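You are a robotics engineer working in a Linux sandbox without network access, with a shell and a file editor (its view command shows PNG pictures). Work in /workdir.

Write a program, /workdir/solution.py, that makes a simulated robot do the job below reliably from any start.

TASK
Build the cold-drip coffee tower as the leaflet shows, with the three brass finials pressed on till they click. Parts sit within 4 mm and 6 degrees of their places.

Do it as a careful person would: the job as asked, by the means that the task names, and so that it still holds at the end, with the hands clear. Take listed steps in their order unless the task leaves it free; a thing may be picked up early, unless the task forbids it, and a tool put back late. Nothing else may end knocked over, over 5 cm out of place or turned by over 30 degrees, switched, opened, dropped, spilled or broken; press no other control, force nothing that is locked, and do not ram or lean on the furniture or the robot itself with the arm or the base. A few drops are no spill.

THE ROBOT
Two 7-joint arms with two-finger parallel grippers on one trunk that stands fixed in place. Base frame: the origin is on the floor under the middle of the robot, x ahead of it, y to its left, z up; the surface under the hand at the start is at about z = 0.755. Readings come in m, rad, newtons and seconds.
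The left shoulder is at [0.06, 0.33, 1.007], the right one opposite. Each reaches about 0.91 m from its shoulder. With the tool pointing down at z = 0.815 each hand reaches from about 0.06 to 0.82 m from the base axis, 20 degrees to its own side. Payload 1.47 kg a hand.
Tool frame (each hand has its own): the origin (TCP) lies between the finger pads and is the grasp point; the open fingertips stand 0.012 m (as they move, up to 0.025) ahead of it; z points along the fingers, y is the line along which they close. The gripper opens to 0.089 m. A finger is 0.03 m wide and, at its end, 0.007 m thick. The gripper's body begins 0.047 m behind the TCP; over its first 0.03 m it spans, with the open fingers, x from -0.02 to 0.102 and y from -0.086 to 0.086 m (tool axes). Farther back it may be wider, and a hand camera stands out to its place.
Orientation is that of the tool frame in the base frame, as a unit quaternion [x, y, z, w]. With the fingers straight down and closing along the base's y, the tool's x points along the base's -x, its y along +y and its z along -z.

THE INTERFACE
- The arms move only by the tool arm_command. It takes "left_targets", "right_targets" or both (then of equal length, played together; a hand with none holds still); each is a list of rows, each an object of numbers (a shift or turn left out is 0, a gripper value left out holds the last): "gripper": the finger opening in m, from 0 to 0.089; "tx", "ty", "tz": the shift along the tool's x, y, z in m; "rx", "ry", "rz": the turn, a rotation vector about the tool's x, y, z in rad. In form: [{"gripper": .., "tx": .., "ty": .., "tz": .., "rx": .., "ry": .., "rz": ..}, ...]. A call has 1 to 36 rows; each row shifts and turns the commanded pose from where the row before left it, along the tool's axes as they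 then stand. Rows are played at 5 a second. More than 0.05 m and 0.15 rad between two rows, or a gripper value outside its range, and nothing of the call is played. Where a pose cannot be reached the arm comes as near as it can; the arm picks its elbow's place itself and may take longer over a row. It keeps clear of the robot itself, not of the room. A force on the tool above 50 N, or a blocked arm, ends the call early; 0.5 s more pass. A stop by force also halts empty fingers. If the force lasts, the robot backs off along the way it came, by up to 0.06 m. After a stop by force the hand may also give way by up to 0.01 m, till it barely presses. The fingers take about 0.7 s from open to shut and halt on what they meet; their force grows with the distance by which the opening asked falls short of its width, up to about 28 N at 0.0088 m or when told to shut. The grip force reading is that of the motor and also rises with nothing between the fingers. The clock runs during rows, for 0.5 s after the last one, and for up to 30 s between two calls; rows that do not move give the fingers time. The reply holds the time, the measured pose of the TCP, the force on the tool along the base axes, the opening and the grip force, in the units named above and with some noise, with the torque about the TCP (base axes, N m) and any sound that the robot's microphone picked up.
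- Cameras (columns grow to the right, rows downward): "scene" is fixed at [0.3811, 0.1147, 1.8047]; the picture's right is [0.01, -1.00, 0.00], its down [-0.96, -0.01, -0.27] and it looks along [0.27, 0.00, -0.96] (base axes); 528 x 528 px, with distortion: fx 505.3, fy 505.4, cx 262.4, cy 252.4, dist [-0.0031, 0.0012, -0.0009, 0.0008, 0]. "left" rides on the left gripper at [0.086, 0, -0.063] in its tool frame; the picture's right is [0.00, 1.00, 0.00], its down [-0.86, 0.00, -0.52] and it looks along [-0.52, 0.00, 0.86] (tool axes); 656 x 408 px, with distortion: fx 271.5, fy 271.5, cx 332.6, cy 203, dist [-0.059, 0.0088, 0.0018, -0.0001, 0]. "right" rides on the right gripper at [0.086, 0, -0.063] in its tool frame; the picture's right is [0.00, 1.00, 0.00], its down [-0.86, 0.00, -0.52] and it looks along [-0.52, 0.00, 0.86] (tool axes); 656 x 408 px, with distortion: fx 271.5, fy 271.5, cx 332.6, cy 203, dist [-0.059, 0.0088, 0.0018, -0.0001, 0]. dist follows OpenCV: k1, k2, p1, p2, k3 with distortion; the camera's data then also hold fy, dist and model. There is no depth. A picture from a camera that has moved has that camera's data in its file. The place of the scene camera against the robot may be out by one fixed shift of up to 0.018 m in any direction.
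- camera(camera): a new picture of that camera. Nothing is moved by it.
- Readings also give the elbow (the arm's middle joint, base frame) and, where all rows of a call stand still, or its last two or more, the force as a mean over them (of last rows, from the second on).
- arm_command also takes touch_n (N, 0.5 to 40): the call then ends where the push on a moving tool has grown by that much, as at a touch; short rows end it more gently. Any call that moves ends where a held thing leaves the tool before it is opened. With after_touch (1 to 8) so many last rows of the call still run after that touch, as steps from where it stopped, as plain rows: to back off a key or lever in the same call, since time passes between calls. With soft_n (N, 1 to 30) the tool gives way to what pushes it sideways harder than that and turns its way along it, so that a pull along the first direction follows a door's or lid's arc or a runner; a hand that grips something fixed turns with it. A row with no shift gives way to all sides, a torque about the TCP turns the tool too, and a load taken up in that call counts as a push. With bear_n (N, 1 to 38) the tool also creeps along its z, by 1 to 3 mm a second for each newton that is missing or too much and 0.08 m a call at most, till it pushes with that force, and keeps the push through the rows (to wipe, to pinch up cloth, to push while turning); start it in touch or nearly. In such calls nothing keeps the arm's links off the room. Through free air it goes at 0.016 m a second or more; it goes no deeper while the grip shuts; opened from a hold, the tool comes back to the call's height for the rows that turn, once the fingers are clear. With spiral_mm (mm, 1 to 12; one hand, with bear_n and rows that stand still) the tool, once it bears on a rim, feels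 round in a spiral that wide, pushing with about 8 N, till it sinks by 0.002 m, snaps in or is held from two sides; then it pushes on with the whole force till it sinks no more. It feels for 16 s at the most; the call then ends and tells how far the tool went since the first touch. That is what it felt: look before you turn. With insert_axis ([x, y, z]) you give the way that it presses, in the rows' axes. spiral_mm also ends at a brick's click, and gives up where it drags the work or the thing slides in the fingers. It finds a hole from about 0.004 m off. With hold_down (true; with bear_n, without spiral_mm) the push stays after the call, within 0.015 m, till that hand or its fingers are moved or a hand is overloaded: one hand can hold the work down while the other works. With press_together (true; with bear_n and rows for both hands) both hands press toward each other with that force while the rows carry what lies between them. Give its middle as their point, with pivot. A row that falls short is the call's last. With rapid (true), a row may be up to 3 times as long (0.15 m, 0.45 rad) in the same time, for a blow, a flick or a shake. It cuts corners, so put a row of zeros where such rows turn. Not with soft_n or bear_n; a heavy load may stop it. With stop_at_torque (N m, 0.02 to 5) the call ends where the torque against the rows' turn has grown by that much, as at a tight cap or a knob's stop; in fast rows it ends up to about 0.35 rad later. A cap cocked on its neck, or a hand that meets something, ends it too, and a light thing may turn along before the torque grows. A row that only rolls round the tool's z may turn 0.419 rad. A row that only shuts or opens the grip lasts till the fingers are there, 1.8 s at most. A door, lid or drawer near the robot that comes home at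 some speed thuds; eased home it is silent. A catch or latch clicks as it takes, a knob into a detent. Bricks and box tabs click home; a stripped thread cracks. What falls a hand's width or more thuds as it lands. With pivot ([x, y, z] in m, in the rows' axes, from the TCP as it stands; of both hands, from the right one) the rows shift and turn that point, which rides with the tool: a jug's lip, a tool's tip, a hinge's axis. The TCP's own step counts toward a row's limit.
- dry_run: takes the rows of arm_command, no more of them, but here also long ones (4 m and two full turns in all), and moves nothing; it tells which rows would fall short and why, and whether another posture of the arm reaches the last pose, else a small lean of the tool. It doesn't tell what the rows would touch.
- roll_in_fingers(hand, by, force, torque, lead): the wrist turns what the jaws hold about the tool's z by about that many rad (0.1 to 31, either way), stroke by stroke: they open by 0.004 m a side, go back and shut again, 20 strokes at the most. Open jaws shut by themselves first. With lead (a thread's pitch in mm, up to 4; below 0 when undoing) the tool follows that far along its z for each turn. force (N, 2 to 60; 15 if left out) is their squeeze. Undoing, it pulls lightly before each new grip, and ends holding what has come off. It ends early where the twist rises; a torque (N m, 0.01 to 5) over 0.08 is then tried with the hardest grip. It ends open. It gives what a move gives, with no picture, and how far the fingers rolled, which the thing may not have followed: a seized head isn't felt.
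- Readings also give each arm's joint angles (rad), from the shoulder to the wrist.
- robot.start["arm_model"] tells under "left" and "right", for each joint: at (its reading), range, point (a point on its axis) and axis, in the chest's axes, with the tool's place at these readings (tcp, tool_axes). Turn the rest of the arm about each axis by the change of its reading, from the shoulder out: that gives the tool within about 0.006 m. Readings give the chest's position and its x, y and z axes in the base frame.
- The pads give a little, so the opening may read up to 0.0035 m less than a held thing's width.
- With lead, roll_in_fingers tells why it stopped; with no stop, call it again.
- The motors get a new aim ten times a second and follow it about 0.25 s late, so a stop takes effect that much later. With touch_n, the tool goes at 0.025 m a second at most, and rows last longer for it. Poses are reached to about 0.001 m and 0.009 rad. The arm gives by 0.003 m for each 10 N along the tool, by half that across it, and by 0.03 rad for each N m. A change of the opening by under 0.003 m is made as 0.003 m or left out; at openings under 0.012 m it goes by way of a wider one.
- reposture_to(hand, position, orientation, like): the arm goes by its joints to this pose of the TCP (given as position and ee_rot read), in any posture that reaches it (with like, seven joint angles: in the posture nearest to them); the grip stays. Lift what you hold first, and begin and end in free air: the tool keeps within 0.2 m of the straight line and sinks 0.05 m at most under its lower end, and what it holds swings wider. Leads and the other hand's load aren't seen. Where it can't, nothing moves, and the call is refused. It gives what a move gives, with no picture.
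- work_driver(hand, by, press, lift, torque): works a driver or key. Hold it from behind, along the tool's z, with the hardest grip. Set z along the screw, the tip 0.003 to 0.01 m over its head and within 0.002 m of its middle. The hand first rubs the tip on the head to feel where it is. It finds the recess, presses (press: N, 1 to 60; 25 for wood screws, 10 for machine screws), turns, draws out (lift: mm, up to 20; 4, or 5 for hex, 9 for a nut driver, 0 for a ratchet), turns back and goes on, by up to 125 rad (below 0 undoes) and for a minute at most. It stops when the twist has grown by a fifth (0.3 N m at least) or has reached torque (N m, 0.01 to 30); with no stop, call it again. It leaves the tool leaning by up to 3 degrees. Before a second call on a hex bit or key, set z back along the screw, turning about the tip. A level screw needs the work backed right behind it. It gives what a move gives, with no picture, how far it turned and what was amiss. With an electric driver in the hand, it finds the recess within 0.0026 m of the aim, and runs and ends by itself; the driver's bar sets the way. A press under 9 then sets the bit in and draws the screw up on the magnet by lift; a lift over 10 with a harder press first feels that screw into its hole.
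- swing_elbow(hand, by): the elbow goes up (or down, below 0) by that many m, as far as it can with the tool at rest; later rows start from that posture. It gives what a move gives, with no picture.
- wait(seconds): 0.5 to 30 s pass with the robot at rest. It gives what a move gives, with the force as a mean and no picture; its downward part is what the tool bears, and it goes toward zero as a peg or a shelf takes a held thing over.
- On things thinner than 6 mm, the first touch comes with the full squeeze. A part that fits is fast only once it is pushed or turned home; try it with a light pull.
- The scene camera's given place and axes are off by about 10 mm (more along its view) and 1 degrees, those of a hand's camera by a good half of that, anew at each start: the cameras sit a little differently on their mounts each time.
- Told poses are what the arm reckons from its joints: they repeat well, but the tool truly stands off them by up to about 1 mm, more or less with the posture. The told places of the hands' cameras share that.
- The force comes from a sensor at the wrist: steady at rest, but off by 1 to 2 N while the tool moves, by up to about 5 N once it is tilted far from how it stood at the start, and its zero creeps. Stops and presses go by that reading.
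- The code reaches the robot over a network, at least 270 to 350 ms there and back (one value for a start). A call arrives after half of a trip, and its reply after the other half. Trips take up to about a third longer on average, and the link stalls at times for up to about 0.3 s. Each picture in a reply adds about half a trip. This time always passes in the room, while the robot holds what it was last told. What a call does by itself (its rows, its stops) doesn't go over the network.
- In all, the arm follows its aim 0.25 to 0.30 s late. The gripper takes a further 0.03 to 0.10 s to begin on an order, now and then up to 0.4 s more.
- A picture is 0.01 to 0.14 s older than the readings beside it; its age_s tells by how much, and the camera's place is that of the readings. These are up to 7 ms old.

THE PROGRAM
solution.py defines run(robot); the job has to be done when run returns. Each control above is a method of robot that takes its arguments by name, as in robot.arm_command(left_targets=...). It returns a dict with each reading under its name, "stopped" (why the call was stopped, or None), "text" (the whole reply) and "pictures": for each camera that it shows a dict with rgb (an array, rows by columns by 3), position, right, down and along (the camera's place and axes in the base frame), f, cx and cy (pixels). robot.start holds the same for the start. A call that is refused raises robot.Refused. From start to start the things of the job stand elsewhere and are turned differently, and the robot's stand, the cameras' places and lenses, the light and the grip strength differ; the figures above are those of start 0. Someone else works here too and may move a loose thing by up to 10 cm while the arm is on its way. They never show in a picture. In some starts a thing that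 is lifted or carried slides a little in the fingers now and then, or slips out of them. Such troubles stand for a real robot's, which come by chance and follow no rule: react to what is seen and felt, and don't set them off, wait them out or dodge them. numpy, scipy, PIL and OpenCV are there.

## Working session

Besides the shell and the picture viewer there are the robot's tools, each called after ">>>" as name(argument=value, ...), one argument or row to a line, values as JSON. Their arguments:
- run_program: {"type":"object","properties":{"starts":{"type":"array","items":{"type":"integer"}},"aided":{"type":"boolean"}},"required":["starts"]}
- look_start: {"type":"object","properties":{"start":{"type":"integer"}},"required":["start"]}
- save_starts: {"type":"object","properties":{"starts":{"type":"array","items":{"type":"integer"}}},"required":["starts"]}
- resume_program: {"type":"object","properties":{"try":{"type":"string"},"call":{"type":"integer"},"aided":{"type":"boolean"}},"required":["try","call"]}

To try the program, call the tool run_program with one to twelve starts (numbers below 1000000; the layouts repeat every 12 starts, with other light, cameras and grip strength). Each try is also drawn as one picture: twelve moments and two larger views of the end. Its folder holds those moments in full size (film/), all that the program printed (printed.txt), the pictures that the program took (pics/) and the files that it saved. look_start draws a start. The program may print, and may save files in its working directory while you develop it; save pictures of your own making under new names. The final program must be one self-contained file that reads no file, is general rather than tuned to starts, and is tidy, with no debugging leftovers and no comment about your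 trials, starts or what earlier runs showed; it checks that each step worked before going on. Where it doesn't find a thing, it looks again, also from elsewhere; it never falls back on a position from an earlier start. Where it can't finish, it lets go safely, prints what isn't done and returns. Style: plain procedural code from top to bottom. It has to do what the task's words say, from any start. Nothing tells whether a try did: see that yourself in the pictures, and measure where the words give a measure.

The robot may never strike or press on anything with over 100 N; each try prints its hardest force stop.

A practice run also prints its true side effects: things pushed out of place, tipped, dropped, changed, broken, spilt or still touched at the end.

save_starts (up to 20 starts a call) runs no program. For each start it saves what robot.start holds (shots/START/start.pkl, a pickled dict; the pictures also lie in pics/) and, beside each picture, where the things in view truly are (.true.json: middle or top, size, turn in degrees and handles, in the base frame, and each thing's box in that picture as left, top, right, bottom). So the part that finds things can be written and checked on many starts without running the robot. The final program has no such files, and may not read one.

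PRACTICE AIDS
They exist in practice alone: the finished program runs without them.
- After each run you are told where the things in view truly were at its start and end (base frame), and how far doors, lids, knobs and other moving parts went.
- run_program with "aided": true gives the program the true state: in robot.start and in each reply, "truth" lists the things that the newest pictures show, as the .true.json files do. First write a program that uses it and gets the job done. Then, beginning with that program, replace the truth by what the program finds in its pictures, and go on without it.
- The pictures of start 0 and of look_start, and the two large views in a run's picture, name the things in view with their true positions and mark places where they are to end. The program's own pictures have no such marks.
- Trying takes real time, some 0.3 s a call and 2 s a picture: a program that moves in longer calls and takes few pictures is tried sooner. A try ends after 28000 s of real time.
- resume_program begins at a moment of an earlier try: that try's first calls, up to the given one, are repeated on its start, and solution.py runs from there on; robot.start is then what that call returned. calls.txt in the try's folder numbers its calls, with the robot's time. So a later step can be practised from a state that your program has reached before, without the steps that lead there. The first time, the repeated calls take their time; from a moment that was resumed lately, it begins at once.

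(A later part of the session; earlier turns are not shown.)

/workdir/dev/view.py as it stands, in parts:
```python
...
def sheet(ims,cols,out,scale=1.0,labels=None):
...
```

```bash
cd /workdir; ls; ls src dev runs; cat src/a_geometry.py; cat dev/lib0.py
```

```text
dev
pics
runs
shots
solution.py
src
start0
v
dev:
ba0.py
e1.py
e2.py
lib0.py
meas.py
t1.py
t2.py
t3.py
view.py

runs:
002_start1
003_start2
004_start2

src:
a_geometry.py
"""Builds the cold-drip coffee tower with two arms and their hand cameras."""
import math

import cv2
import numpy as np
from scipy.spatial.transform import Rotation

MM = 0.001
DEG = math.pi / 180
UP = np.array([0.0, 0.0, 1.0])
HANDS = ("left", "right")
SHOULDER = {"left": np.array([0.06, 0.33, 1.007]), "right": np.array([0.06, -0.33, 1.007])}
TABLE = 0.755
TRAY_FLOOR = 0.760
PIN_CIRCLE = 65
THIRDS = (0, 120 * DEG, 240 * DEG)


# ---------------------------------------------------------------- poses

def pose(place=(0, 0, 0), turn=(0, 0, 0)):
    """A 4 x 4 pose from a place and a rotation vector."""
    T = np.eye(4)
    T[:3, :3] = cv2.Rodrigues(np.array(turn, float))[0]
    T[:3, 3] = place
    return T


def inverse(T):
    return np.linalg.inv(T)


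def apply(T, points):
    return np.asarray(points) @ T[:3, :3].T + T[:3, 3]


def shifted(T, by):
    moved = T.copy()
    moved[:3, 3] += by
    return moved


def turn_between(A, B):
    """The rotation vector, in the axes of A, that turns A into B."""
    return Rotation.from_matrix(A[:3, :3].T @ B[:3, :3]).as_rotvec()


def blend(A, B, share):
    T = A @ pose(turn=share * turn_between(A, B))
    T[:3, 3] = A[:3, 3] + share * (B[:3, 3] - A[:3, 3])
    return T


def tool_pose(place, heading, tilt):
    """Fingers down, leaning towards the heading by tilt; the camera is on the heading's side."""
    return pose(place, heading * UP) @ pose(turn=(math.pi, 0, 0)) @ pose(turn=(0, tilt, 0))


def unit(v):
    return v / np.maximum(np.linalg.norm(v, axis=-1, keepdims=True), 1e-12)


def level(angle):
    return np.array([math.cos(angle), math.sin(angle), 0.0])


def azimuth(v):
    return math.atan2(v[1], v[0])


def wrap(angle):
    return (angle + math.pi) % (2 * math.pi) - math.pi


# ---------------------------------------------------------------- shapes, in mm from the middle of the foot

def lathe(*profile, at=(0, 0)):
    """A turned solid; its (radius, height) profile runs outwards at the foot and inwards at the top."""
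    return np.array([*at, 0.0]) * MM, np.array(profile, float) * MM


def box(xs, ys, zs, frame=np.eye(4)):
    low, high = np.sort(np.array([xs, ys, zs], float).T, axis=0) * MM
    return frame @ pose((low + high) / 2), (high - low) / 2


def post(length):
    return [lathe((0, 0), (11, 0), (11, length), (4, length), (4, length + 20), (2.6, length + 24), (0, length + 24))]


PINS = [PIN_CIRCLE * level(a)[:2] for a in THIRDS]
SHAPES = {
    "base": {"lathes": [lathe((0, 0), (85, 0), (88, 6), (88, 21), (85, 24), (34, 24), (34, 29), (30, 29), (30, 24), (0, 24))]
             + [lathe((4, 24), (4, 36), (2.6, 40), (0, 40), at=pin) for pin in PINS]},
    "carafe": {"lathes": [lathe((0, 0), (28, 0), (28, 55), (22, 70), (23.5, 83), (21, 83))]},
    "dark post": {"lathes": post(100)},
    "pale post": {"lathes": post(92)},
    "bracket": {"lathes": [lathe((18, 0), (29.5, 0), (29.5, 10), (18, 10), (18, 0))]
                + [lathe((4.7, 0), (12.5, 0), (12.5, 10), (4.7, 10), (4.7, 0), at=pin) for pin in PINS],
                "boxes": [box((27, 58), (-10, 10), (0, 10), pose(turn=a * UP)) for a in THIRDS]},
    "chamber": {"lathes": [lathe((0, 0), (16.7, 0), (16.7, 10), (26, 10), (26, 68), (23.5, 68))]},
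    "filter": {"lathes": [lathe((0, 0), (22, 0), (22, 3), (2, 3), (2, 54), (6.3, 54), (6.3, 66), (0, 66))]},
    "finial": {"lathes": [lathe((0, 0), (9.5, 0), (9.5, 16.5), (8.8, 20.1), (6.7, 23.2), (3.6, 25.3), (0, 26))]},
    "nozzle": {"lathes": [lathe((0, 0), (2.7, 0), (2.7, 12), (16.7, 12), (16.7, 22), (20.5, 22), (20.5, 25), (13.2, 25),
                                (13.2, 41), (9, 41), (9, 27), (0, 27))]},
    "reservoir": {"lathes": [lathe((0, 0), (8, 0), (8, 14), (28, 14), (28, 86), (25.5, 86))]},
    "lid": {"lathes": [lathe((0, 0), (24, 0), (24, 6), (28.5, 6), (28.5, 12), (8, 12), (8, 27), (0, 27))]},
    "holder": {"lathes": [lathe((21, 0), (21, 28), (18, 28), (18, 0))]},
    "leaflet": {"boxes": [box((0, 3), (-210, 210), (0, 297), pose(turn=(0, 30 * DEG, 0)))]},
}


def fingertip(opening):
    """How far the fingertips stand ahead of the tool's origin."""
    return 0.0245 - 2.7 * (opening - 0.021) ** 2


def hand_boxes(opening):
    """The hand as boxes in the tool frame, the fingers first."""
    gap, tip = opening / 2 / MM, fingertip(opening) / MM
    boxes = []
    for xs, ys, zs in (((-15.5, 15.5), (gap, gap + 6.5), (tip - 40, tip)),
                       ((-7, 7), (gap, gap + 13), (tip - 40, tip - 17)),
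                       ((-19, 19), (gap, gap + 16), (tip - 62, tip - 38)),
                       ((-12, 12), (gap, gap + 29), (tip - 62, tip - 47)),
                       ((-12, 12), (gap, gap + 42), (-100, tip - 57))):
        boxes += [box(xs, side * np.array(ys), zs) for side in (-1, 1)]
    return boxes + [box((-33, 33), (-53, 53), (-100, -47)), box((-40, 40), (-55, 55), (-190, -100)),
                    box((-50, 50), (-50, 50), (-300, -190)), box((66, 112), (-20, 20), (-102, -56)),
                    box((30, 80), (-8, 8), (-130, -80))]


def surface_points(shape, spacing):
    """Points all over a shape."""
    points = []
    for centre, profile in shape.get("lathes", ()):
        for a, b in zip(profile, profile[1:]):
            for r, z in np.linspace(a, b, 2 + int(np.linalg.norm(b - a) / spacing)):
                angles = np.linspace(0, 2 * math.pi, 4 + int(2 * math.pi * r / spacing), endpoint=False)
                points.append(centre + np.c_[r * np.cos(angles), r * np.sin(angles), np.full(len(angles), z)])
    for frame, half in shape.get("boxes", ()):
        axes = [np.linspace(-h, h, 2 + int(2 * h / spacing)) for h in half]
        points.append(apply(frame, np.stack(np.meshgrid(*axes), -1).reshape(-1, 3)))
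    return np.vstack(points)


for name, outline in SHAPES.items():
    outline["points"] = surface_points(outline, 0.012 if name in ("leaflet", "base") else 0.005)
    outline["height"] = outline["points"][:, 2].max()
    outline["radius"] = np.linalg.norm(outline["points"][:, :2], axis=1).max()


def points_of(thing):
    return apply(thing["pose"], SHAPES[thing["kind"]]["points"])


def box_distance(boxes, points):
    """The least distance from any of the points to any of the boxes; below zero inside."""
    least = 1.0
    for frame, half in boxes if len(points) else ():
        beyond = np.abs((points - frame[:3, 3]) @ frame[:3, :3]) - half
        distance = np.linalg.norm(np.maximum(beyond, 0), axis=1) + np.minimum(beyond.max(axis=1), 0)
        least = min(least, distance.min())
    return least


def arm_posture(hand, tool):
    """Stretch (1 is straight), wrist joints 5 to 7, wrist and elbow with the elbow up."""
    axis = tool[:3, 2]
    flange = tool[:3, 3] - 0.247 * axis - SHOULDER[hand]
    out = level(azimuth(flange))
    offset = unit(out + 0.3 * UP - (out + 0.3 * UP) @ axis * axis)
    for _ in range(8):
        wrist = flange - 0.076 * offset
        span, out = np.linalg.norm(wrist), level(azimuth(wrist))
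        slope = math.asin(wrist[2] / span) - math.acos(np.clip((span ** 2 + 0.0347) / (0.7024 * span), -1, 1))
        forearm = out * math.cos(slope - 0.2225) + UP * math.sin(slope - 0.2225)
        bend = math.atan2(forearm @ offset, forearm @ axis)
        offset = unit(offset + 2 * (forearm - forearm @ axis * axis))
    elbow = wrist - 0.3512 * (out * math.cos(slope) + UP * math.sin(slope))
    hinge = np.cross(offset, axis)
    roll = math.acos(np.clip(hinge @ np.cross(UP, out), -1, 1))
    spin = math.atan2(offset @ tool[:3, 1], offset @ tool[:3, 0])
    return span / 0.6489, roll, bend, spin, wrist + SHOULDER[hand], elbow + SHOULDER[hand]
import math, pickle, time
import numpy as np
import cv2
from scipy.spatial.transform import Rotation as Rot

S = {}
D = math.radians
SH = {'left':np.array([0.06,0.33,1.007]),'right':np.array([0.06,-0.33,1.007])}
def ori(head=0., tilt=0.):
    f=np.array([math.cos(head),math.sin(head),0]);u=np.array([0,0,1.])
    z=math.sin(tilt)*f-math.cos(tilt)*u; x=math.cos(tilt)*f+math.sin(tilt)*u
    return np.column_stack([x,np.cross(z,x),z])
def radial(h,p): return math.atan2(p[1]-SH[h][1],p[0]-SH[h][0])
def pose(h):
    r=S['r']; return np.array(r[h+'_position']), Rot.from_quat(r[h+'_ee_rot']).as_matrix()
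def rows_to(p0,R0,p1,R1,step=0.045,astep=0.14,grip=None,nmin=1):
    rv=Rot.from_matrix(R0.T@R1).as_rotvec()
    n=max(nmin,int(math.ceil(np.linalg.norm(p1-p0)/step)),int(math.ceil(np.linalg.norm(rv)/astep)))
    rows=[];R=R0
    for i in range(n):
        t=R.T@(p1-p0)/n
        row=dict(tx=float(t[0]),ty=float(t[1]),tz=float(t[2]),rx=float(rv[0]/n),ry=float(rv[1]/n),rz=float(rv[2]/n))
        if grip is not None: row['gripper']=float(grip)
        rows.append(row); R=R@Rot.from_rotvec(rv/n).as_matrix()
    return rows
def cmd(h,rows,**kw):
    r=S['robot'].arm_command(**{h+'_targets':rows},**kw); S['r']=r; return r
def extra(r):
    return {k:v for k,v in r.items() if not k.startswith(('left_','right_','chest','left j','right j')) and k not in('text','truth','pictures','time') and v is not None}
def report(h,p,R,tag='move'):
    r=S['r'];p1,R1=pose(h)
    print(tag,h,np.round(p1,4),'err',np.round((p1-p)*1000,1),np.round(Rot.from_matrix(R1@R.T).as_rotvec(),3),'t',r['time'],'F',r[h+'_contact_force'],'w',r[h+'_width'],r[h+'_finger_force'],'q',np.round(r[h+'_joint angles'],2).tolist(),extra(r))
def move(h,p,R=None,grip=None,step=0.045,still=1,**kw):
    p0,R0=pose(h); p=np.array(p,float)
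    if R is None: R=R0
    rows=rows_to(p0,R0,p,R,step=step,grip=grip)+[dict(tx=0.)]*still
    while rows:
        r=cmd(h,rows[:36],**kw); rows=rows[36:]
        if r['stopped']: break
    report(h,p,R)
    return r
def grip(h,w,n=2):
    p,R=pose(h); r=cmd(h,[dict(gripper=w)]+[dict(tx=0.)]*n); report(h,p,R,'grip %.3f'%w); return r
def flip(h):
    q=S['r'][h+'_joint angles'][6]; ax=S['robot'].start['arm_model'][h]['axis'][6][2]
    a=q*ax   # turn about tool z that brings joint 7 to zero
    n=int(abs(a)/0.4)+1
    p,R=pose(h); cmd(h,[dict(rz=a/n)]*n); report(h,p,R,'flip')
PICS=[]
def snap(c,tag=''):
    r=S['robot'].camera(camera=c); S['t']=r.get('truth')
    pic=r['pictures'][c]
    PICS.append(dict(tag=tag,cam=c,pic=pic,truth=r.get('truth'),read={k:v for k,v in S['r'].items() if k not in('pictures','text')}))
    return pic
def truth(name,t=None):
    return [x for x in (t or S['robot'].start['truth']) if x['name']==name]
def dump():
    pickle.dump(PICS,open('pics.pkl','wb'))
def cam_pose(target,dist,head,tilt):
    R=ori(head,tilt)
    along=R@np.array([-0.517,0,0.856])
    c=np.array(target)-dist*along
    return c-R@np.array([0.086,0,-0.063]),R
```

```bash
cd /workdir; cat dev/ba0.py dev/meas.py dev/view.py; cat dev/e2.py
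```

```text
import sys,pickle,numpy as np,cv2,time
from scipy.spatial.transform import Rotation as Rot
from scipy.optimize import least_squares
def camRT(pic):
    R=np.column_stack([pic['right'],pic['down'],pic['along']]); u,s,vt=np.linalg.svd(R); return u@vt,np.array(pic['position'],float)
def K(pic): return np.array([[pic['f'],0,pic['cx']],[0,pic['fy'],pic['cy']],[0,0,1.]])
def undist(pic,uv): return cv2.undistortPointsIter(np.asarray(uv,float).reshape(-1,1,2),K(pic),np.asarray(pic['dist'],float),None,None,(3,30,1e-8)).reshape(-1,2)
def feats(pic):
    g=cv2.cvtColor(pic['rgb'],cv2.COLOR_RGB2GRAY)
    sift=cv2.SIFT_create(contrastThreshold=0.02,enable_precise_upscale=True)
    k,d=sift.detectAndCompute(g,None)
    uv=np.array([x.pt for x in k]); return uv,undist(pic,uv),d
def match(pics):
    F=[feats(p) for p in pics]; out=[]
    bf=cv2.BFMatcher()
    for i in range(len(pics)):
        for j in range(i+1,len(pics)):
            m=[a for a,b in bf.knnMatch(F[i][2],F[j][2],k=2) if a.distance<0.7*b.distance]
            for a in m:
                if np.linalg.norm(F[i][0][a.queryIdx]-F[j][0][a.trainIdx])<3: continue
                out.append((i,j,*F[i][1][a.queryIdx],*F[j][1][a.trainIdx]))
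    return np.array(out)
def fixed(pic,x):
    R,c=camRT(pic); return R@Rot.from_rotvec(x[3:6]).as_matrix(), c+R@x[:3]
def epi(x,pics,M):
    RC=[fixed(p,x) for p in pics]; R=np.array([a for a,b in RC]); C=np.array([b for a,b in RC])
    i=M[:,0].astype(int); j=M[:,1].astype(int)
    a=np.einsum('nij,nj->ni',R[i],np.c_[M[:,2:4],np.ones(len(M))]); b=np.einsum('nij,nj->ni',R[j],np.c_[M[:,4:6],np.ones(len(M))])
    t=C[j]-C[i]
    na=np.cross(t,b); nb=np.cross(t,a)
    e=(a*na).sum(1)
    ga=np.einsum('nji,nj->ni',R[i],na)[:,:2]; gb=np.einsum('nji,nj->ni',R[j],nb)[:,:2]
    return 271.5*e/np.sqrt((ga**2).sum(1)+(gb**2).sum(1))
def calib(pics):
    M=match(pics); x=np.zeros(6)
    for s in [3,1,0.4]:
        r=least_squares(lambda x:epi(x,pics,M),x,loss='cauchy',f_scale=s,x_scale=[1e-3]*3+[3e-3]*3); x=r.x
    e=epi(x,pics,M); k=abs(e)<1
    return x,len(M),k.sum(),np.std(e[k])
if __name__=='__main__':
    P=pickle.load(open('runs/004_start2/pics.pkl','rb'))
    for p in P:
        h=p['cam']
        if h=='scene': continue
        R,c=camRT(p['pic']); Rt=Rot.from_quat(p['read'][h+'_ee_rot']).as_matrix(); pt=np.array(p['read'][h+'_position'])
        print(h,p['tag'],np.round(Rt.T@(c-pt)*1000,2),np.round((Rt.T@R)[:,2],4),np.round((Rt.T@R)[:,0],4))
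    for h in ['left','right']:
        pics=[p['pic'] for p in P if p['cam']==h and p['tag'][:3] in('cal',)]
        for sub in [range(10),[0,1,2,3,4],[5,6,7,8,9],[0,1,2,7],[0,4,5,8,9]]:
            t=time.time();x,n,k,s=calib([pics[i] for i in sub]); print(h,list(sub),np.round(x[:3]*1000,2),np.round(x[3:]*1000,1),n,k,round(s,3),round(time.time()-t,1))
import sys; sys.path.insert(0,'dev')
from ba0 import *
from view import sheet
np.set_printoptions(suppress=True,linewidth=200)
def proj(pic,R,c,P):
    q=(np.asarray(P)-c)@R; x=q[...,0]/q[...,2]; y=q[...,1]/q[...,2]; k1,k2,p1,p2,k3=pic['dist']; r=x*x+y*y; g=1+r*(k1+r*(k2+r*k3))
    return np.stack([pic['f']*(x*g+2*p1*x*y+p2*(r+2*x*x))+pic['cx'],pic['fy']*(y*g+p1*(r+2*y*y)+2*p2*x*y)+pic['cy']],-1)
def unproj(pic,R,c,o,u,v,ur,vr,ppm=8,grid=5):
    a=np.arange(ur[0],ur[1],1/ppm); b=np.arange(vr[1],vr[0],-1/ppm)
    P=np.array(o)+(a[None,:,None]*np.array(u)+b[:,None,None]*np.array(v))/1000
    uv=proj(pic,R,c,P).astype(np.float32)
    im=cv2.remap(pic['rgb'],uv[...,0],uv[...,1],cv2.INTER_CUBIC); g=im.copy()
    for t in range(-300,300,grid):
        col=(0,255,0) if t%(2*grid)==0 else (0,160,255)
        if ur[0]<=t<ur[1]:
            X=int((t-ur[0])*ppm); cv2.line(g,(X,0),(X,im.shape[0]),col,1)
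        if vr[0]<t<=vr[1]:
            Y=int((vr[1]-t)*ppm); cv2.line(g,(0,Y),(im.shape[1],Y),col,1)
    im=cv2.addWeighted(im,0.7,g,0.3,0)
    for t in range(-300,300,2*grid):
        if ur[0]<=t<ur[1]: cv2.putText(im,str(t),(int((t-ur[0])*ppm)+2,im.shape[0]-4),0,0.4,(0,255,255),1)
        if vr[0]<t<=vr[1]: cv2.putText(im,str(t),(2,int((vr[1]-t)*ppm)-2),0,0.4,(0,255,255),1)
    return im
def side(pic,x,o,ur,vr,ppm=8):
    R,c=fixed(pic,x); d=np.array(o)-c; d[2]=0; d/=np.linalg.norm(d)
    return unproj(pic,R,c,o,[d[1],-d[0],0],[0,0,1],ur,vr,ppm)
def top(pic,x,o,r,ppm=8):
    R,c=fixed(pic,x); return unproj(pic,R,c,o,[0,-1,0],[1,0,0],(-r,r),(-r,r),ppm)
X={'right':np.array([2.39,3.46,6.41,0.1,1.8,-5.8])/1000,'left':np.array([-1.99,-0.55,-6.16,-10.3,4.4,-2.5])/1000}
if __name__=='__main__':
    P=pickle.load(open('runs/004_start2/pics.pkl','rb'))+pickle.load(open('runs/003_start2/pics.pkl','rb'))
    d={(p['cam'],p['tag']):p for p in P}
    g=lambda h,t:(d[h,t]['pic'],X[h])
    sheet([side(*g('right','noz2'),[0.432,-0.247,0.755],(-30,30),(-5,50),8),
           side(*g('right','tray3'),[0.66,-0.2,0.76],(-35,35),(-15,100),6),
           side(*g('right','tray3'),[0.66,-0.29,0.76],(-35,35),(-15,100),6),
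           side(*g('right','tray3'),[0.66,-0.38,0.76],(-35,35),(-15,100),6),
           side(*g('right','noz2'),[0.525,-0.205,0.76],(-35,35),(-15,100),6),
           side(*g('right','noz1'),[0.582,-0.245,0.76],(-20,20),(-15,40),10),
           side(*g('left','post1'),[0.629,0.244,0.76],(-35,35),(-10,130),5),
           side(*g('right','base2'),[0.606,0.007,0.755],(-90,0),(-10,60),5),
           ],4,'v/a.png')
    p=d['left','side20']; R,c=fixed(p['pic'],X['left']); Rt=Rot.from_quat(p['read']['right_ee_rot']).as_matrix()
    a=unproj(p['pic'],R,c,p['read']['right_position'],Rt[:,0],-Rt[:,2],(-100,120),(-40,260),3,10)
    sheet([a,top(*g('left','br1'),[0.5443,0.2586,0.77],85,5),top(*g('right','cal6'),[0.606,0.007,0.78],95,4.5)],3,'v/b.png')
import sys,pickle,numpy as np,cv2
def sheet(ims,cols,out,scale=1.0,labels=None):
    ims=[cv2.resize(np.ascontiguousarray(i),None,fx=scale,fy=scale,interpolation=cv2.INTER_CUBIC if scale>=1 else cv2.INTER_AREA) for i in ims]
    h=max(i.shape[0] for i in ims);w=max(i.shape[1] for i in ims)
    rows=(len(ims)+cols-1)//cols
    W=np.zeros((rows*h,cols*w,3),np.uint8)
    for k,i in enumerate(ims):
        if i.ndim==2: i=np.dstack([i]*3)
        i=i.copy()
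        if labels: cv2.putText(i,str(labels[k]),(4,16),0,0.5,(0,255,0),1,cv2.LINE_AA)
        W[(k//cols)*h:(k//cols)*h+i.shape[0],(k%cols)*w:(k%cols)*w+i.shape[1]]=i
    cv2.imwrite(out,W[...,::-1])
def run(robot):
    S['robot']=robot; S['r']=robot.start
    try: go(robot)
    finally: dump()
def go(robot):
    b=np.array(truth('tower base')[0]['centre'])
    park={'left':[0.45,0.45,1.05],'right':[0.45,-0.45,1.05]}
    for h in park:
        flip(h); move(h,park[h],ori(0,D(31))); snap(h,'park')
    snap('scene','scene')
    h='right'
    p,R=pose(h); p=np.array([0.5,-0.3,1.0]); R=ori(0,D(31))
    move(h,p,R,still=0)
    for k in range(3): cmd(h,[dict(tx=0.)]); report(h,p,R,'still')
    for k in range(4): cmd(h,[dict(ty=0.0005)]); report(h,p,R,'ty.5')
    for k in range(4): cmd(h,[dict(ty=-0.0005)]); report(h,p,R,'ty-.5')
    for k in range(3): cmd(h,[dict(ry=0.004)]); report(h,p,R,'ry')
    for k in range(3): cmd(h,[dict(ry=-0.004)]); report(h,p,R,'ry-')
    move(h,park[h])
    for h in park:
        a=radial(h,b)
        T=b+[0.0,0,0]
        for i,(da,t,d) in enumerate([(0,31,.3),(50,15,.28),(-50,15,.28),(0,60,.3),(25,45,.25),(-25,45,.25),(0,31,.2),(0,10,.2),(70,10,.2),(-70,10,.2)]):
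            p,R=cam_pose(T,d,a+D(da),D(t)); p[2]=max(p[2],0.93)
            move(h,p,R); snap(h,'cal%d'%i)
        move(h,[b[0]-0.1,b[1],1.0],ori(a,D(31)))
        if h=='right':
            for w in [0.089,0.07,0.056,0.04,0.028,0.018,0.0]:
                move(h,[b[0]-0.15,b[1],0.79],ori(a,0),grip=w,still=3); snap(h,'w%.3f'%w)
                move(h,[b[0]-0.15,b[1],0.76],ori(a,0),touch_n=3,step=0.002,still=0)
            for t in [15,30,45]:
                move(h,[b[0]-0.15,b[1],0.795],ori(a,D(t)),grip=0.018,still=3)
                move(h,[b[0]-0.15,b[1],0.76],ori(a,D(t)),touch_n=3,step=0.002,still=0)
            move(h,[b[0]-0.15,b[1],0.95],ori(a,D(31)),grip=0.089)
        move(h,park[h],ori(0,D(31)))
    # one hand looks at the other
    p,R=cam_pose([0.52,-0.05,1.08],0.27,D(-75),D(100)); move('left',p,R)
    move('right',[0.52,-0.05,1.03],ori(D(15),0)); snap('left','side89')
    grip('right',0.02); snap('left','side20')
    move('right',[0.52,-0.05,1.03],ori(D(105),0)); snap('left','front20')
    grip('right',0.056); snap('left','front56')
    grip('right',0.089); snap('left','front89')
    move('right',[0.52,-0.05,1.03],ori(D(-75),0)); snap('left','back89')
    snap('scene','scene2')
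```

View /workdir/start0/pics/000_scene.png

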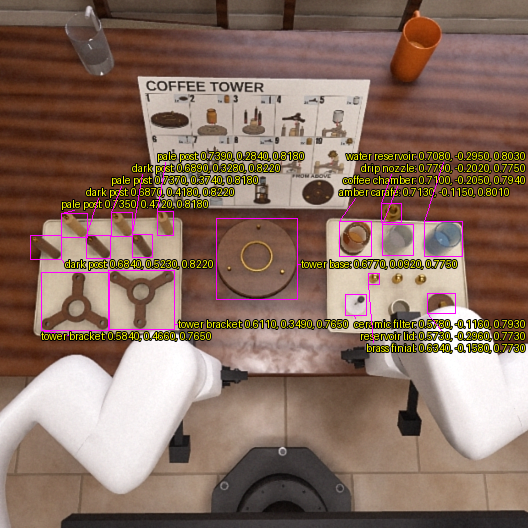

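```bash
cd /workdir; ls v shots/2 shots/2/pics runs/004_start2 pics; python -c "
import pickle,json
for s in [2,3]:
    t=json.load(open(f'shots/{s}/pics/'+sorted([f for f in __import__('os').listdir(f'shots/{s}/pics') if 'scene.true' in f])[0]))
    print(json.dumps(t)[:3500])
P=pickle.load(open('runs/004_start2/pics.pkl','rb'))
print([(p['cam'],p['tag']) for p in P])
P=pickle.load(open('runs/003_start2/pics.pkl','rb'))
print([(p['cam'],p['tag']) for p in P])
s=pickle.load(open('shots/2/start.pkl','rb'))
print(s.keys()); print(s['arm_model']); print({k:v for k,v in s['pictures']['left'].items() if k!='rgb'})
"
```

```text
pics:

runs/004_start2:
calls.txt
film
film.png
pics
pics.pkl
printed.txt
solution.py

shots/2:
pics
start.pkl

shots/2/pics:
000_left.json
000_left.png
000_left.true.json
000_right.json
000_right.png
000_right.true.json
000_scene.json
000_scene.png
000_scene.true.json

v:
a.png
b.png
c.png
{"time_s": 0.0, "things": [{"name": "tower base", "centre": [0.606, 0.007, 0.775], "size": [0.176, 0.172, 0.04], "yaw": -91.0, "tilt": 0, "foot_top_z": [0.755, 0.795], "box": [231, 191, 316, 259]}, {"name": "dark post", "centre": [0.641, 0.439, 0.822], "size": [0.022, 0.022, 0.124], "yaw": -93.0, "tilt": 0, "foot_top_z": [0.76, 0.884], "box": [123, 68, 140, 107]}, {"name": "pale post", "centre": [0.687, 0.384, 0.818], "size": [0.022, 0.022, 0.116], "yaw": -93.0, "tilt": 0, "foot_top_z": [0.76, 0.876], "box": [157, 71, 173, 107]}, {"name": "dark post", "centre": [0.635, 0.334, 0.822], "size": [0.022, 0.022, 0.124], "yaw": -93.0, "tilt": 0, "foot_top_z": [0.76, 0.884], "box": [157, 99, 173, 135]}, {"name": "pale post", "centre": [0.681, 0.287, 0.818], "size": [0.022, 0.022, 0.116], "yaw": -93.0, "tilt": 0, "foot_top_z": [0.76, 0.876], "box": [190, 100, 203, 135]}, {"name":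 "dark post", "centre": [0.629, 0.244, 0.822], "size": [0.022, 0.022, 0.124], "yaw": -93.0, "tilt": 0, "foot_top_z": [0.76, 0.884], "box": [188, 126, 201, 162]}, {"name": "pale post", "centre": [0.676, 0.197, 0.818], "size": [0.022, 0.022, 0.116], "yaw": -93.0, "tilt": 0, "foot_top_z": [0.76, 0.876], "box": [221, 127, 233, 160]}, {"name": "tower bracket", "centre": [0.536, 0.391, 0.765], "size": [0.135, 0.121, 0.01], "yaw": -93.0, "tilt": 0, "foot_top_z": [0.76, 0.77], "box": [76, 125, 140, 182]}, {"name": "tower bracket", "centre": [0.553, 0.272, 0.765], "size": [0.135, 0.121, 0.01], "yaw": -33.0, "tilt": 0, "foot_top_z": [0.76, 0.77], "box": [135, 147, 200, 206]}, {"name": "amber carafe", "centre": [0.66, -0.2, 0.801], "size": [0.056, 0.056, 0.083], "yaw": -90.0, "tilt": 0, "foot_top_z": [0.76, 0.843], "box": [356, 250, 388, 288]}, {"name": "coffee chamber", "centre": [0.66, -0.29, 0.794], "size": [0.052, 0.052, 0.068], "yaw": -90.0, "tilt": 0, "foot_top_z": [0.76, 0.828], "box": [393, 280, 425, 314]}, {"name": "ceramic filter", "centre": [0.525, -0.205, 0.793], "size": [0.044, 0.044, 0.066], "yaw": -90.0, "tilt": 0, "foot_top_z": [0.76, 0.826]}, {"name": "drip nozzle", "centre": [0.432, -0.247, 0.775], "size": [0.042, 0.041, 0.041], "yaw": 96.0, "tilt": 0, "foot_top_z": [0.755, 0.796], "box": [306, 363, 326, 378]}, {"name": "water reservoir", "centre": [0.66, -0.38, 0.803], "size": [0.056, 0.056, 0.086], "yaw": -90.0, "tilt": 0, "foot_top_z": [0.76, 0.846], "box": [430, 306, 467, 343]}, {"name": "reservoir lid", "centre": [0.525, -0.385, 0.773], "size": [0.058, 0.057, 0.027], "yaw": -90.0, "tilt": 0, "foot_top_z": [0.76, 0.787], "box": [388, 369, 418, 400]}, {"name": "brass finial", "centre": [0.582, -0.245, 0.773], "size": [0.019, 0.019, 0.026], "yaw": -90.0, "tilt":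 0, "foot_top_z": [0.76, 0.786], "box": [362, 310, 369, 322]}]}
{"time_s": 0.0, "things": [{"name": "tower base", "centre": [0.611, -0.031, 0.775], "size": [0.176, 0.172, 0.04], "yaw": -86.0, "tilt": 0, "foot_top_z": [0.755, 0.795], "box": [227, 213, 311, 291]}, {"name": "dark post", "centre": [0.642, 0.373, 0.822], "size": [0.022, 0.022, 0.124], "yaw": -96.0, "tilt": 0, "foot_top_z": [0.76, 0.884], "box": [119, 112, 138, 148]}, {"name": "pale post", "centre": [0.685, 0.315, 0.818], "size": [0.022, 0.022, 0.116], "yaw": -96.0, "tilt": 0, "foot_top_z": [0.76, 0.876], "box": [154, 113, 169, 148]}, {"name": "dark post", "centre": [0.631, 0.268, 0.822], "size": [0.022, 0.022, 0.124], "yaw": -96.0, "tilt": 0, "foot_top_z": [0.76, 0.884], "box": [154, 141, 170, 176]}, {"name": "pale post", "centre": [0.675, 0.218, 0.818], "size": [0.022, 0.022, 0.116], "yaw": -96.0, "tilt": 0, "foot_top_z": [0.76, 0.876], "box": [186, 141, 201, 174]}, {"name": "dark post", "centre": [0.621, 0.179, 0.822], "size": [0.022, 0.022, 0.124], "yaw": -96.0, "tilt": 0, "foot_top_z": [0.76, 0.884], "box": [184, 168, 199, 202]}, {"name": "pale post", "centre": [0.665, 0.129, 0.818], "size": [0.022, 0.022, 0.116], "yaw": -96.0, "tilt": 0, "foot_top_z": [0.76, 0.876], "box": [218, 168, 229, 200]}, {"name": "tower bracket", "centre": [0.535, 0.33, 0.765], "size": [0.135, 0.121, 0.01], "yaw": -96.0, "tilt": 0, "foot_top_z": [0.76, 0.77], "box": [118, 167, 137, 182]}, {"name": "tower bracket", "centre": [0.546, 0.21, 0.765], "size": [0.135, 0.121, 0.01], "yaw": -36.0, "tilt": 0, "foot_top_z": [0.76, 0.77], "box": [141, 188, 197, 242]}, {"name": "amber carafe", "centre": [0.66, -0.25, 0.801], "size": [0.056, 0.056, 0.083], "yaw": -90.0, "tilt": 0, "foot_top_z": [0.76, 0.843], "box": [356, 270, 388, 307]}, {"name":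 "coffee chamber", "centre": [0.66, -0.34, 0.794], "size": [0.052, 0.052, 0.068], "yaw": -90.0, "tilt": 0, "foot_top_z": [0.76, 0.828], "box": [395, 297, 427, 331]}, {"name": "ceramic filter", "centre": [0.525, -0.255, 0.793], "size": [0.044, 0.044, 0.066], "yaw": -90.0, "tilt": 0, "foot_top_z": [0.76, 0.826]}, {"name": "drip nozzle", "centre": [0.48, -0.302, 0.778], "size": [0.042, 0.041, 0.041], "yaw": -70.0, "tilt": 63, "foot_top_z": [0.742, 0.813], "box": [331, 370, 352, 389]}, {"name": "water reservoir", "centre": [0.66, -0.43, 0.803], "size": [0.056, 0.056, 0.086], "yaw": -90.0, "tilt": 0, "foot_top_z": [0.76, 0.846], "box": [434, 321, 471, 357]}, {"name": "reservoir lid", "centre": [0.525, -0.435, 0.773], "size": [0.058, 0.057, 0.027], "yaw": -90.0, "tilt": 0, "foot_top_z": [0.76, 0.787], "box": [396, 386, 427, 418]}, {"name": "brass finial", "centre": [0.582, -0.295, 0.773], "size": [0.019, 0.019, 0.026], "yaw": -90.0, "tilt": 0, "foot_top_z": [0.76, 0.786]}]}
[('left', 'park'), ('right', 'park'), ('scene', 'scene'), ('left', 'cal0'), ('left', 'cal1'), ('left', 'cal2'), ('left', 'cal3'), ('left', 'cal4'), ('left', 'cal5'), ('left', 'cal6'), ('left', 'cal7'), ('left', 'cal8'), ('left', 'cal9'), ('right', 'cal0'), ('right', 'cal1'), ('right', 'cal2'), ('right', 'cal3'), ('right', 'cal4'), ('right', 'cal5'), ('right', 'cal6'), ('right', 'cal7'), ('right', 'cal8'), ('right', 'cal9'), ('right', 'w0.089'), ('right', 'w0.070'), ('right', 'w0.056'), ('right', 'w0.040'), ('right', 'w0.028'), ('right', 'w0.018'), ('right', 'w0.000'), ('left', 'side89'), ('left', 'side20'), ('left', 'front20'), ('left', 'front56'), ('left', 'front89'), ('left', 'back89'), ('scene', 'scene2')]
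[('right', 'leaf1'), ('right', 'leaf2'), ('right', 'leaf3'), ('right', 'base1'), ('right', 'base2'), ('right', 'noz1'), ('right', 'noz2'), ('right', 'tray1'), ('right', 'tray2'), ('right', 'tray3'), ('left', 'br1'), ('left', 'post1'), ('left', 'post2')]
dict_keys(['stopped', 'text', 'time', 'left_position', 'left_ee_rot', 'left_contact_force', 'left_moment', 'left_width', 'left_finger_force', 'left_joint angles', 'left_elbow', 'right_position', 'right_ee_rot', 'right_contact_force', 'right_moment', 'right_width', 'right_finger_force', 'right_joint angles', 'right_elbow', 'chest position', 'chest axes', 'pictures', 'arm_model'])
{'left': {'at': [-0.91787, -0.26965, 0.14329, 2.07589, 0.03735, 1.33343, 2.34886], 'range': [[-3.05433, 3.05433], [-2.02458, 2.05949], [-3.05433, 3.05433], [-0.05236, 3.15905], [-3.05433, 3.05433], [-1.65806, 3.10669], [-3.05433, 3.05433]], 'point': [[0.06, 0.33, 0.0], [0.06, 0.33, 0.0], [0.0126, 0.268, 0.2824], [0.049, 0.3032, 0.2963], [0.2985, 0.5502, 0.2908], [0.2985, 0.5502, 0.2908], [0.3519, 0.6042, 0.1938]], 'axis': [[0.0, 0.0, -1.0], [-0.7943, 0.6075, 0.0], [0.1619, 0.2116, -0.9639], [-0.7025, 0.7107, 0.0381], [-0.6848, -0.6896, 0.2356], [-0.7092, 0.705, 0.0018], [0.0015, -0.001, 1.0]], 'slides': [False, False, False, False, False, False, False], 'tcp': [0.3517, 0.6044, 0.044], 'tool_axes': [[-1.0, 0.0043, 0.0015], [0.0043, 1.0, 0.001], [-0.0015, 0.001, -1.0]]}, 'right': {'at': [1.45089, -0.35291, -0.88366, 2.09038, -0.28135, 1.29172, -2.46179], 'range': [[-3.05433, 3.05433], [-2.02458, 2.05949], [-3.05433, 3.05433], [-0.05236, 3.15905], [-3.05433, 3.05433], [-1.65806, 3.10669], [-3.05433, 3.05433]], 'point': [[0.06, -0.33, 0.0], [0.06, -0.33, 0.0], [0.0479, -0.4305, 0.2749], [0.0919, -0.4044, 0.2865], [0.3778, -0.2017, 0.2636], [0.3778, -0.2017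, 0.2636], [0.4369, -0.154, 0.1666]], 'axis': [[0.0, 0.0, 1.0], [-0.9928, 0.1196, 0.0], [-0.0413, -0.3431, 0.9384], [-0.543, 0.7961, 0.2672], [0.7485, 0.6031, -0.2757], [-0.6273, 0.7788, 0.0003], [-0.0004, 0.0001, -1.0]], 'slides': [False, False, False, False, False, False, False], 'tcp': [0.4369, -0.154, 0.0168], 'tool_axes': [[-1.0, 0.0017, 0.0004], [0.0017, 1.0, 0.0001], [-0.0004, 0.0001, -1.0]]}}
{'position': array([0.2652, 0.6044, 1.1151]), 'right': array([3.9e-03, 1.0e+00, 7.0e-04]), 'down': array([ 0.8565, -0.0036,  0.5162]), 'along': array([ 0.5162, -0.0014, -0.8565]), 'f': 271.5, 'cx': 332.6, 'cy': 203.0, 'fy': 271.5, 'dist': array([-0.059 ,  0.0088,  0.0018, -0.0001,  0.    ]), 'model': 'radial', 'age_s': 0.044}
```

```bash
cd /workdir; cat > dev/t4.py <<'E'
import sys; sys.path.insert(0,'dev')
import pickle
from view import sheet
P=pickle.load(open('runs/004_start2/pics.pkl','rb'))+pickle.load(open('runs/003_start2/pics.pkl','rb'))
d={(p['cam'],p['tag']):p['pic']['rgb'] for p in P}
k=[('left','park'),('right','park'),('right','tray3'),('right','noz2'),('right','leaf2'),('right','base2')]
sheet([d[x] for x in k],2,'v/a.png',1.25,k)
E
python dev/t4.py
```

```text
(no output)
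```

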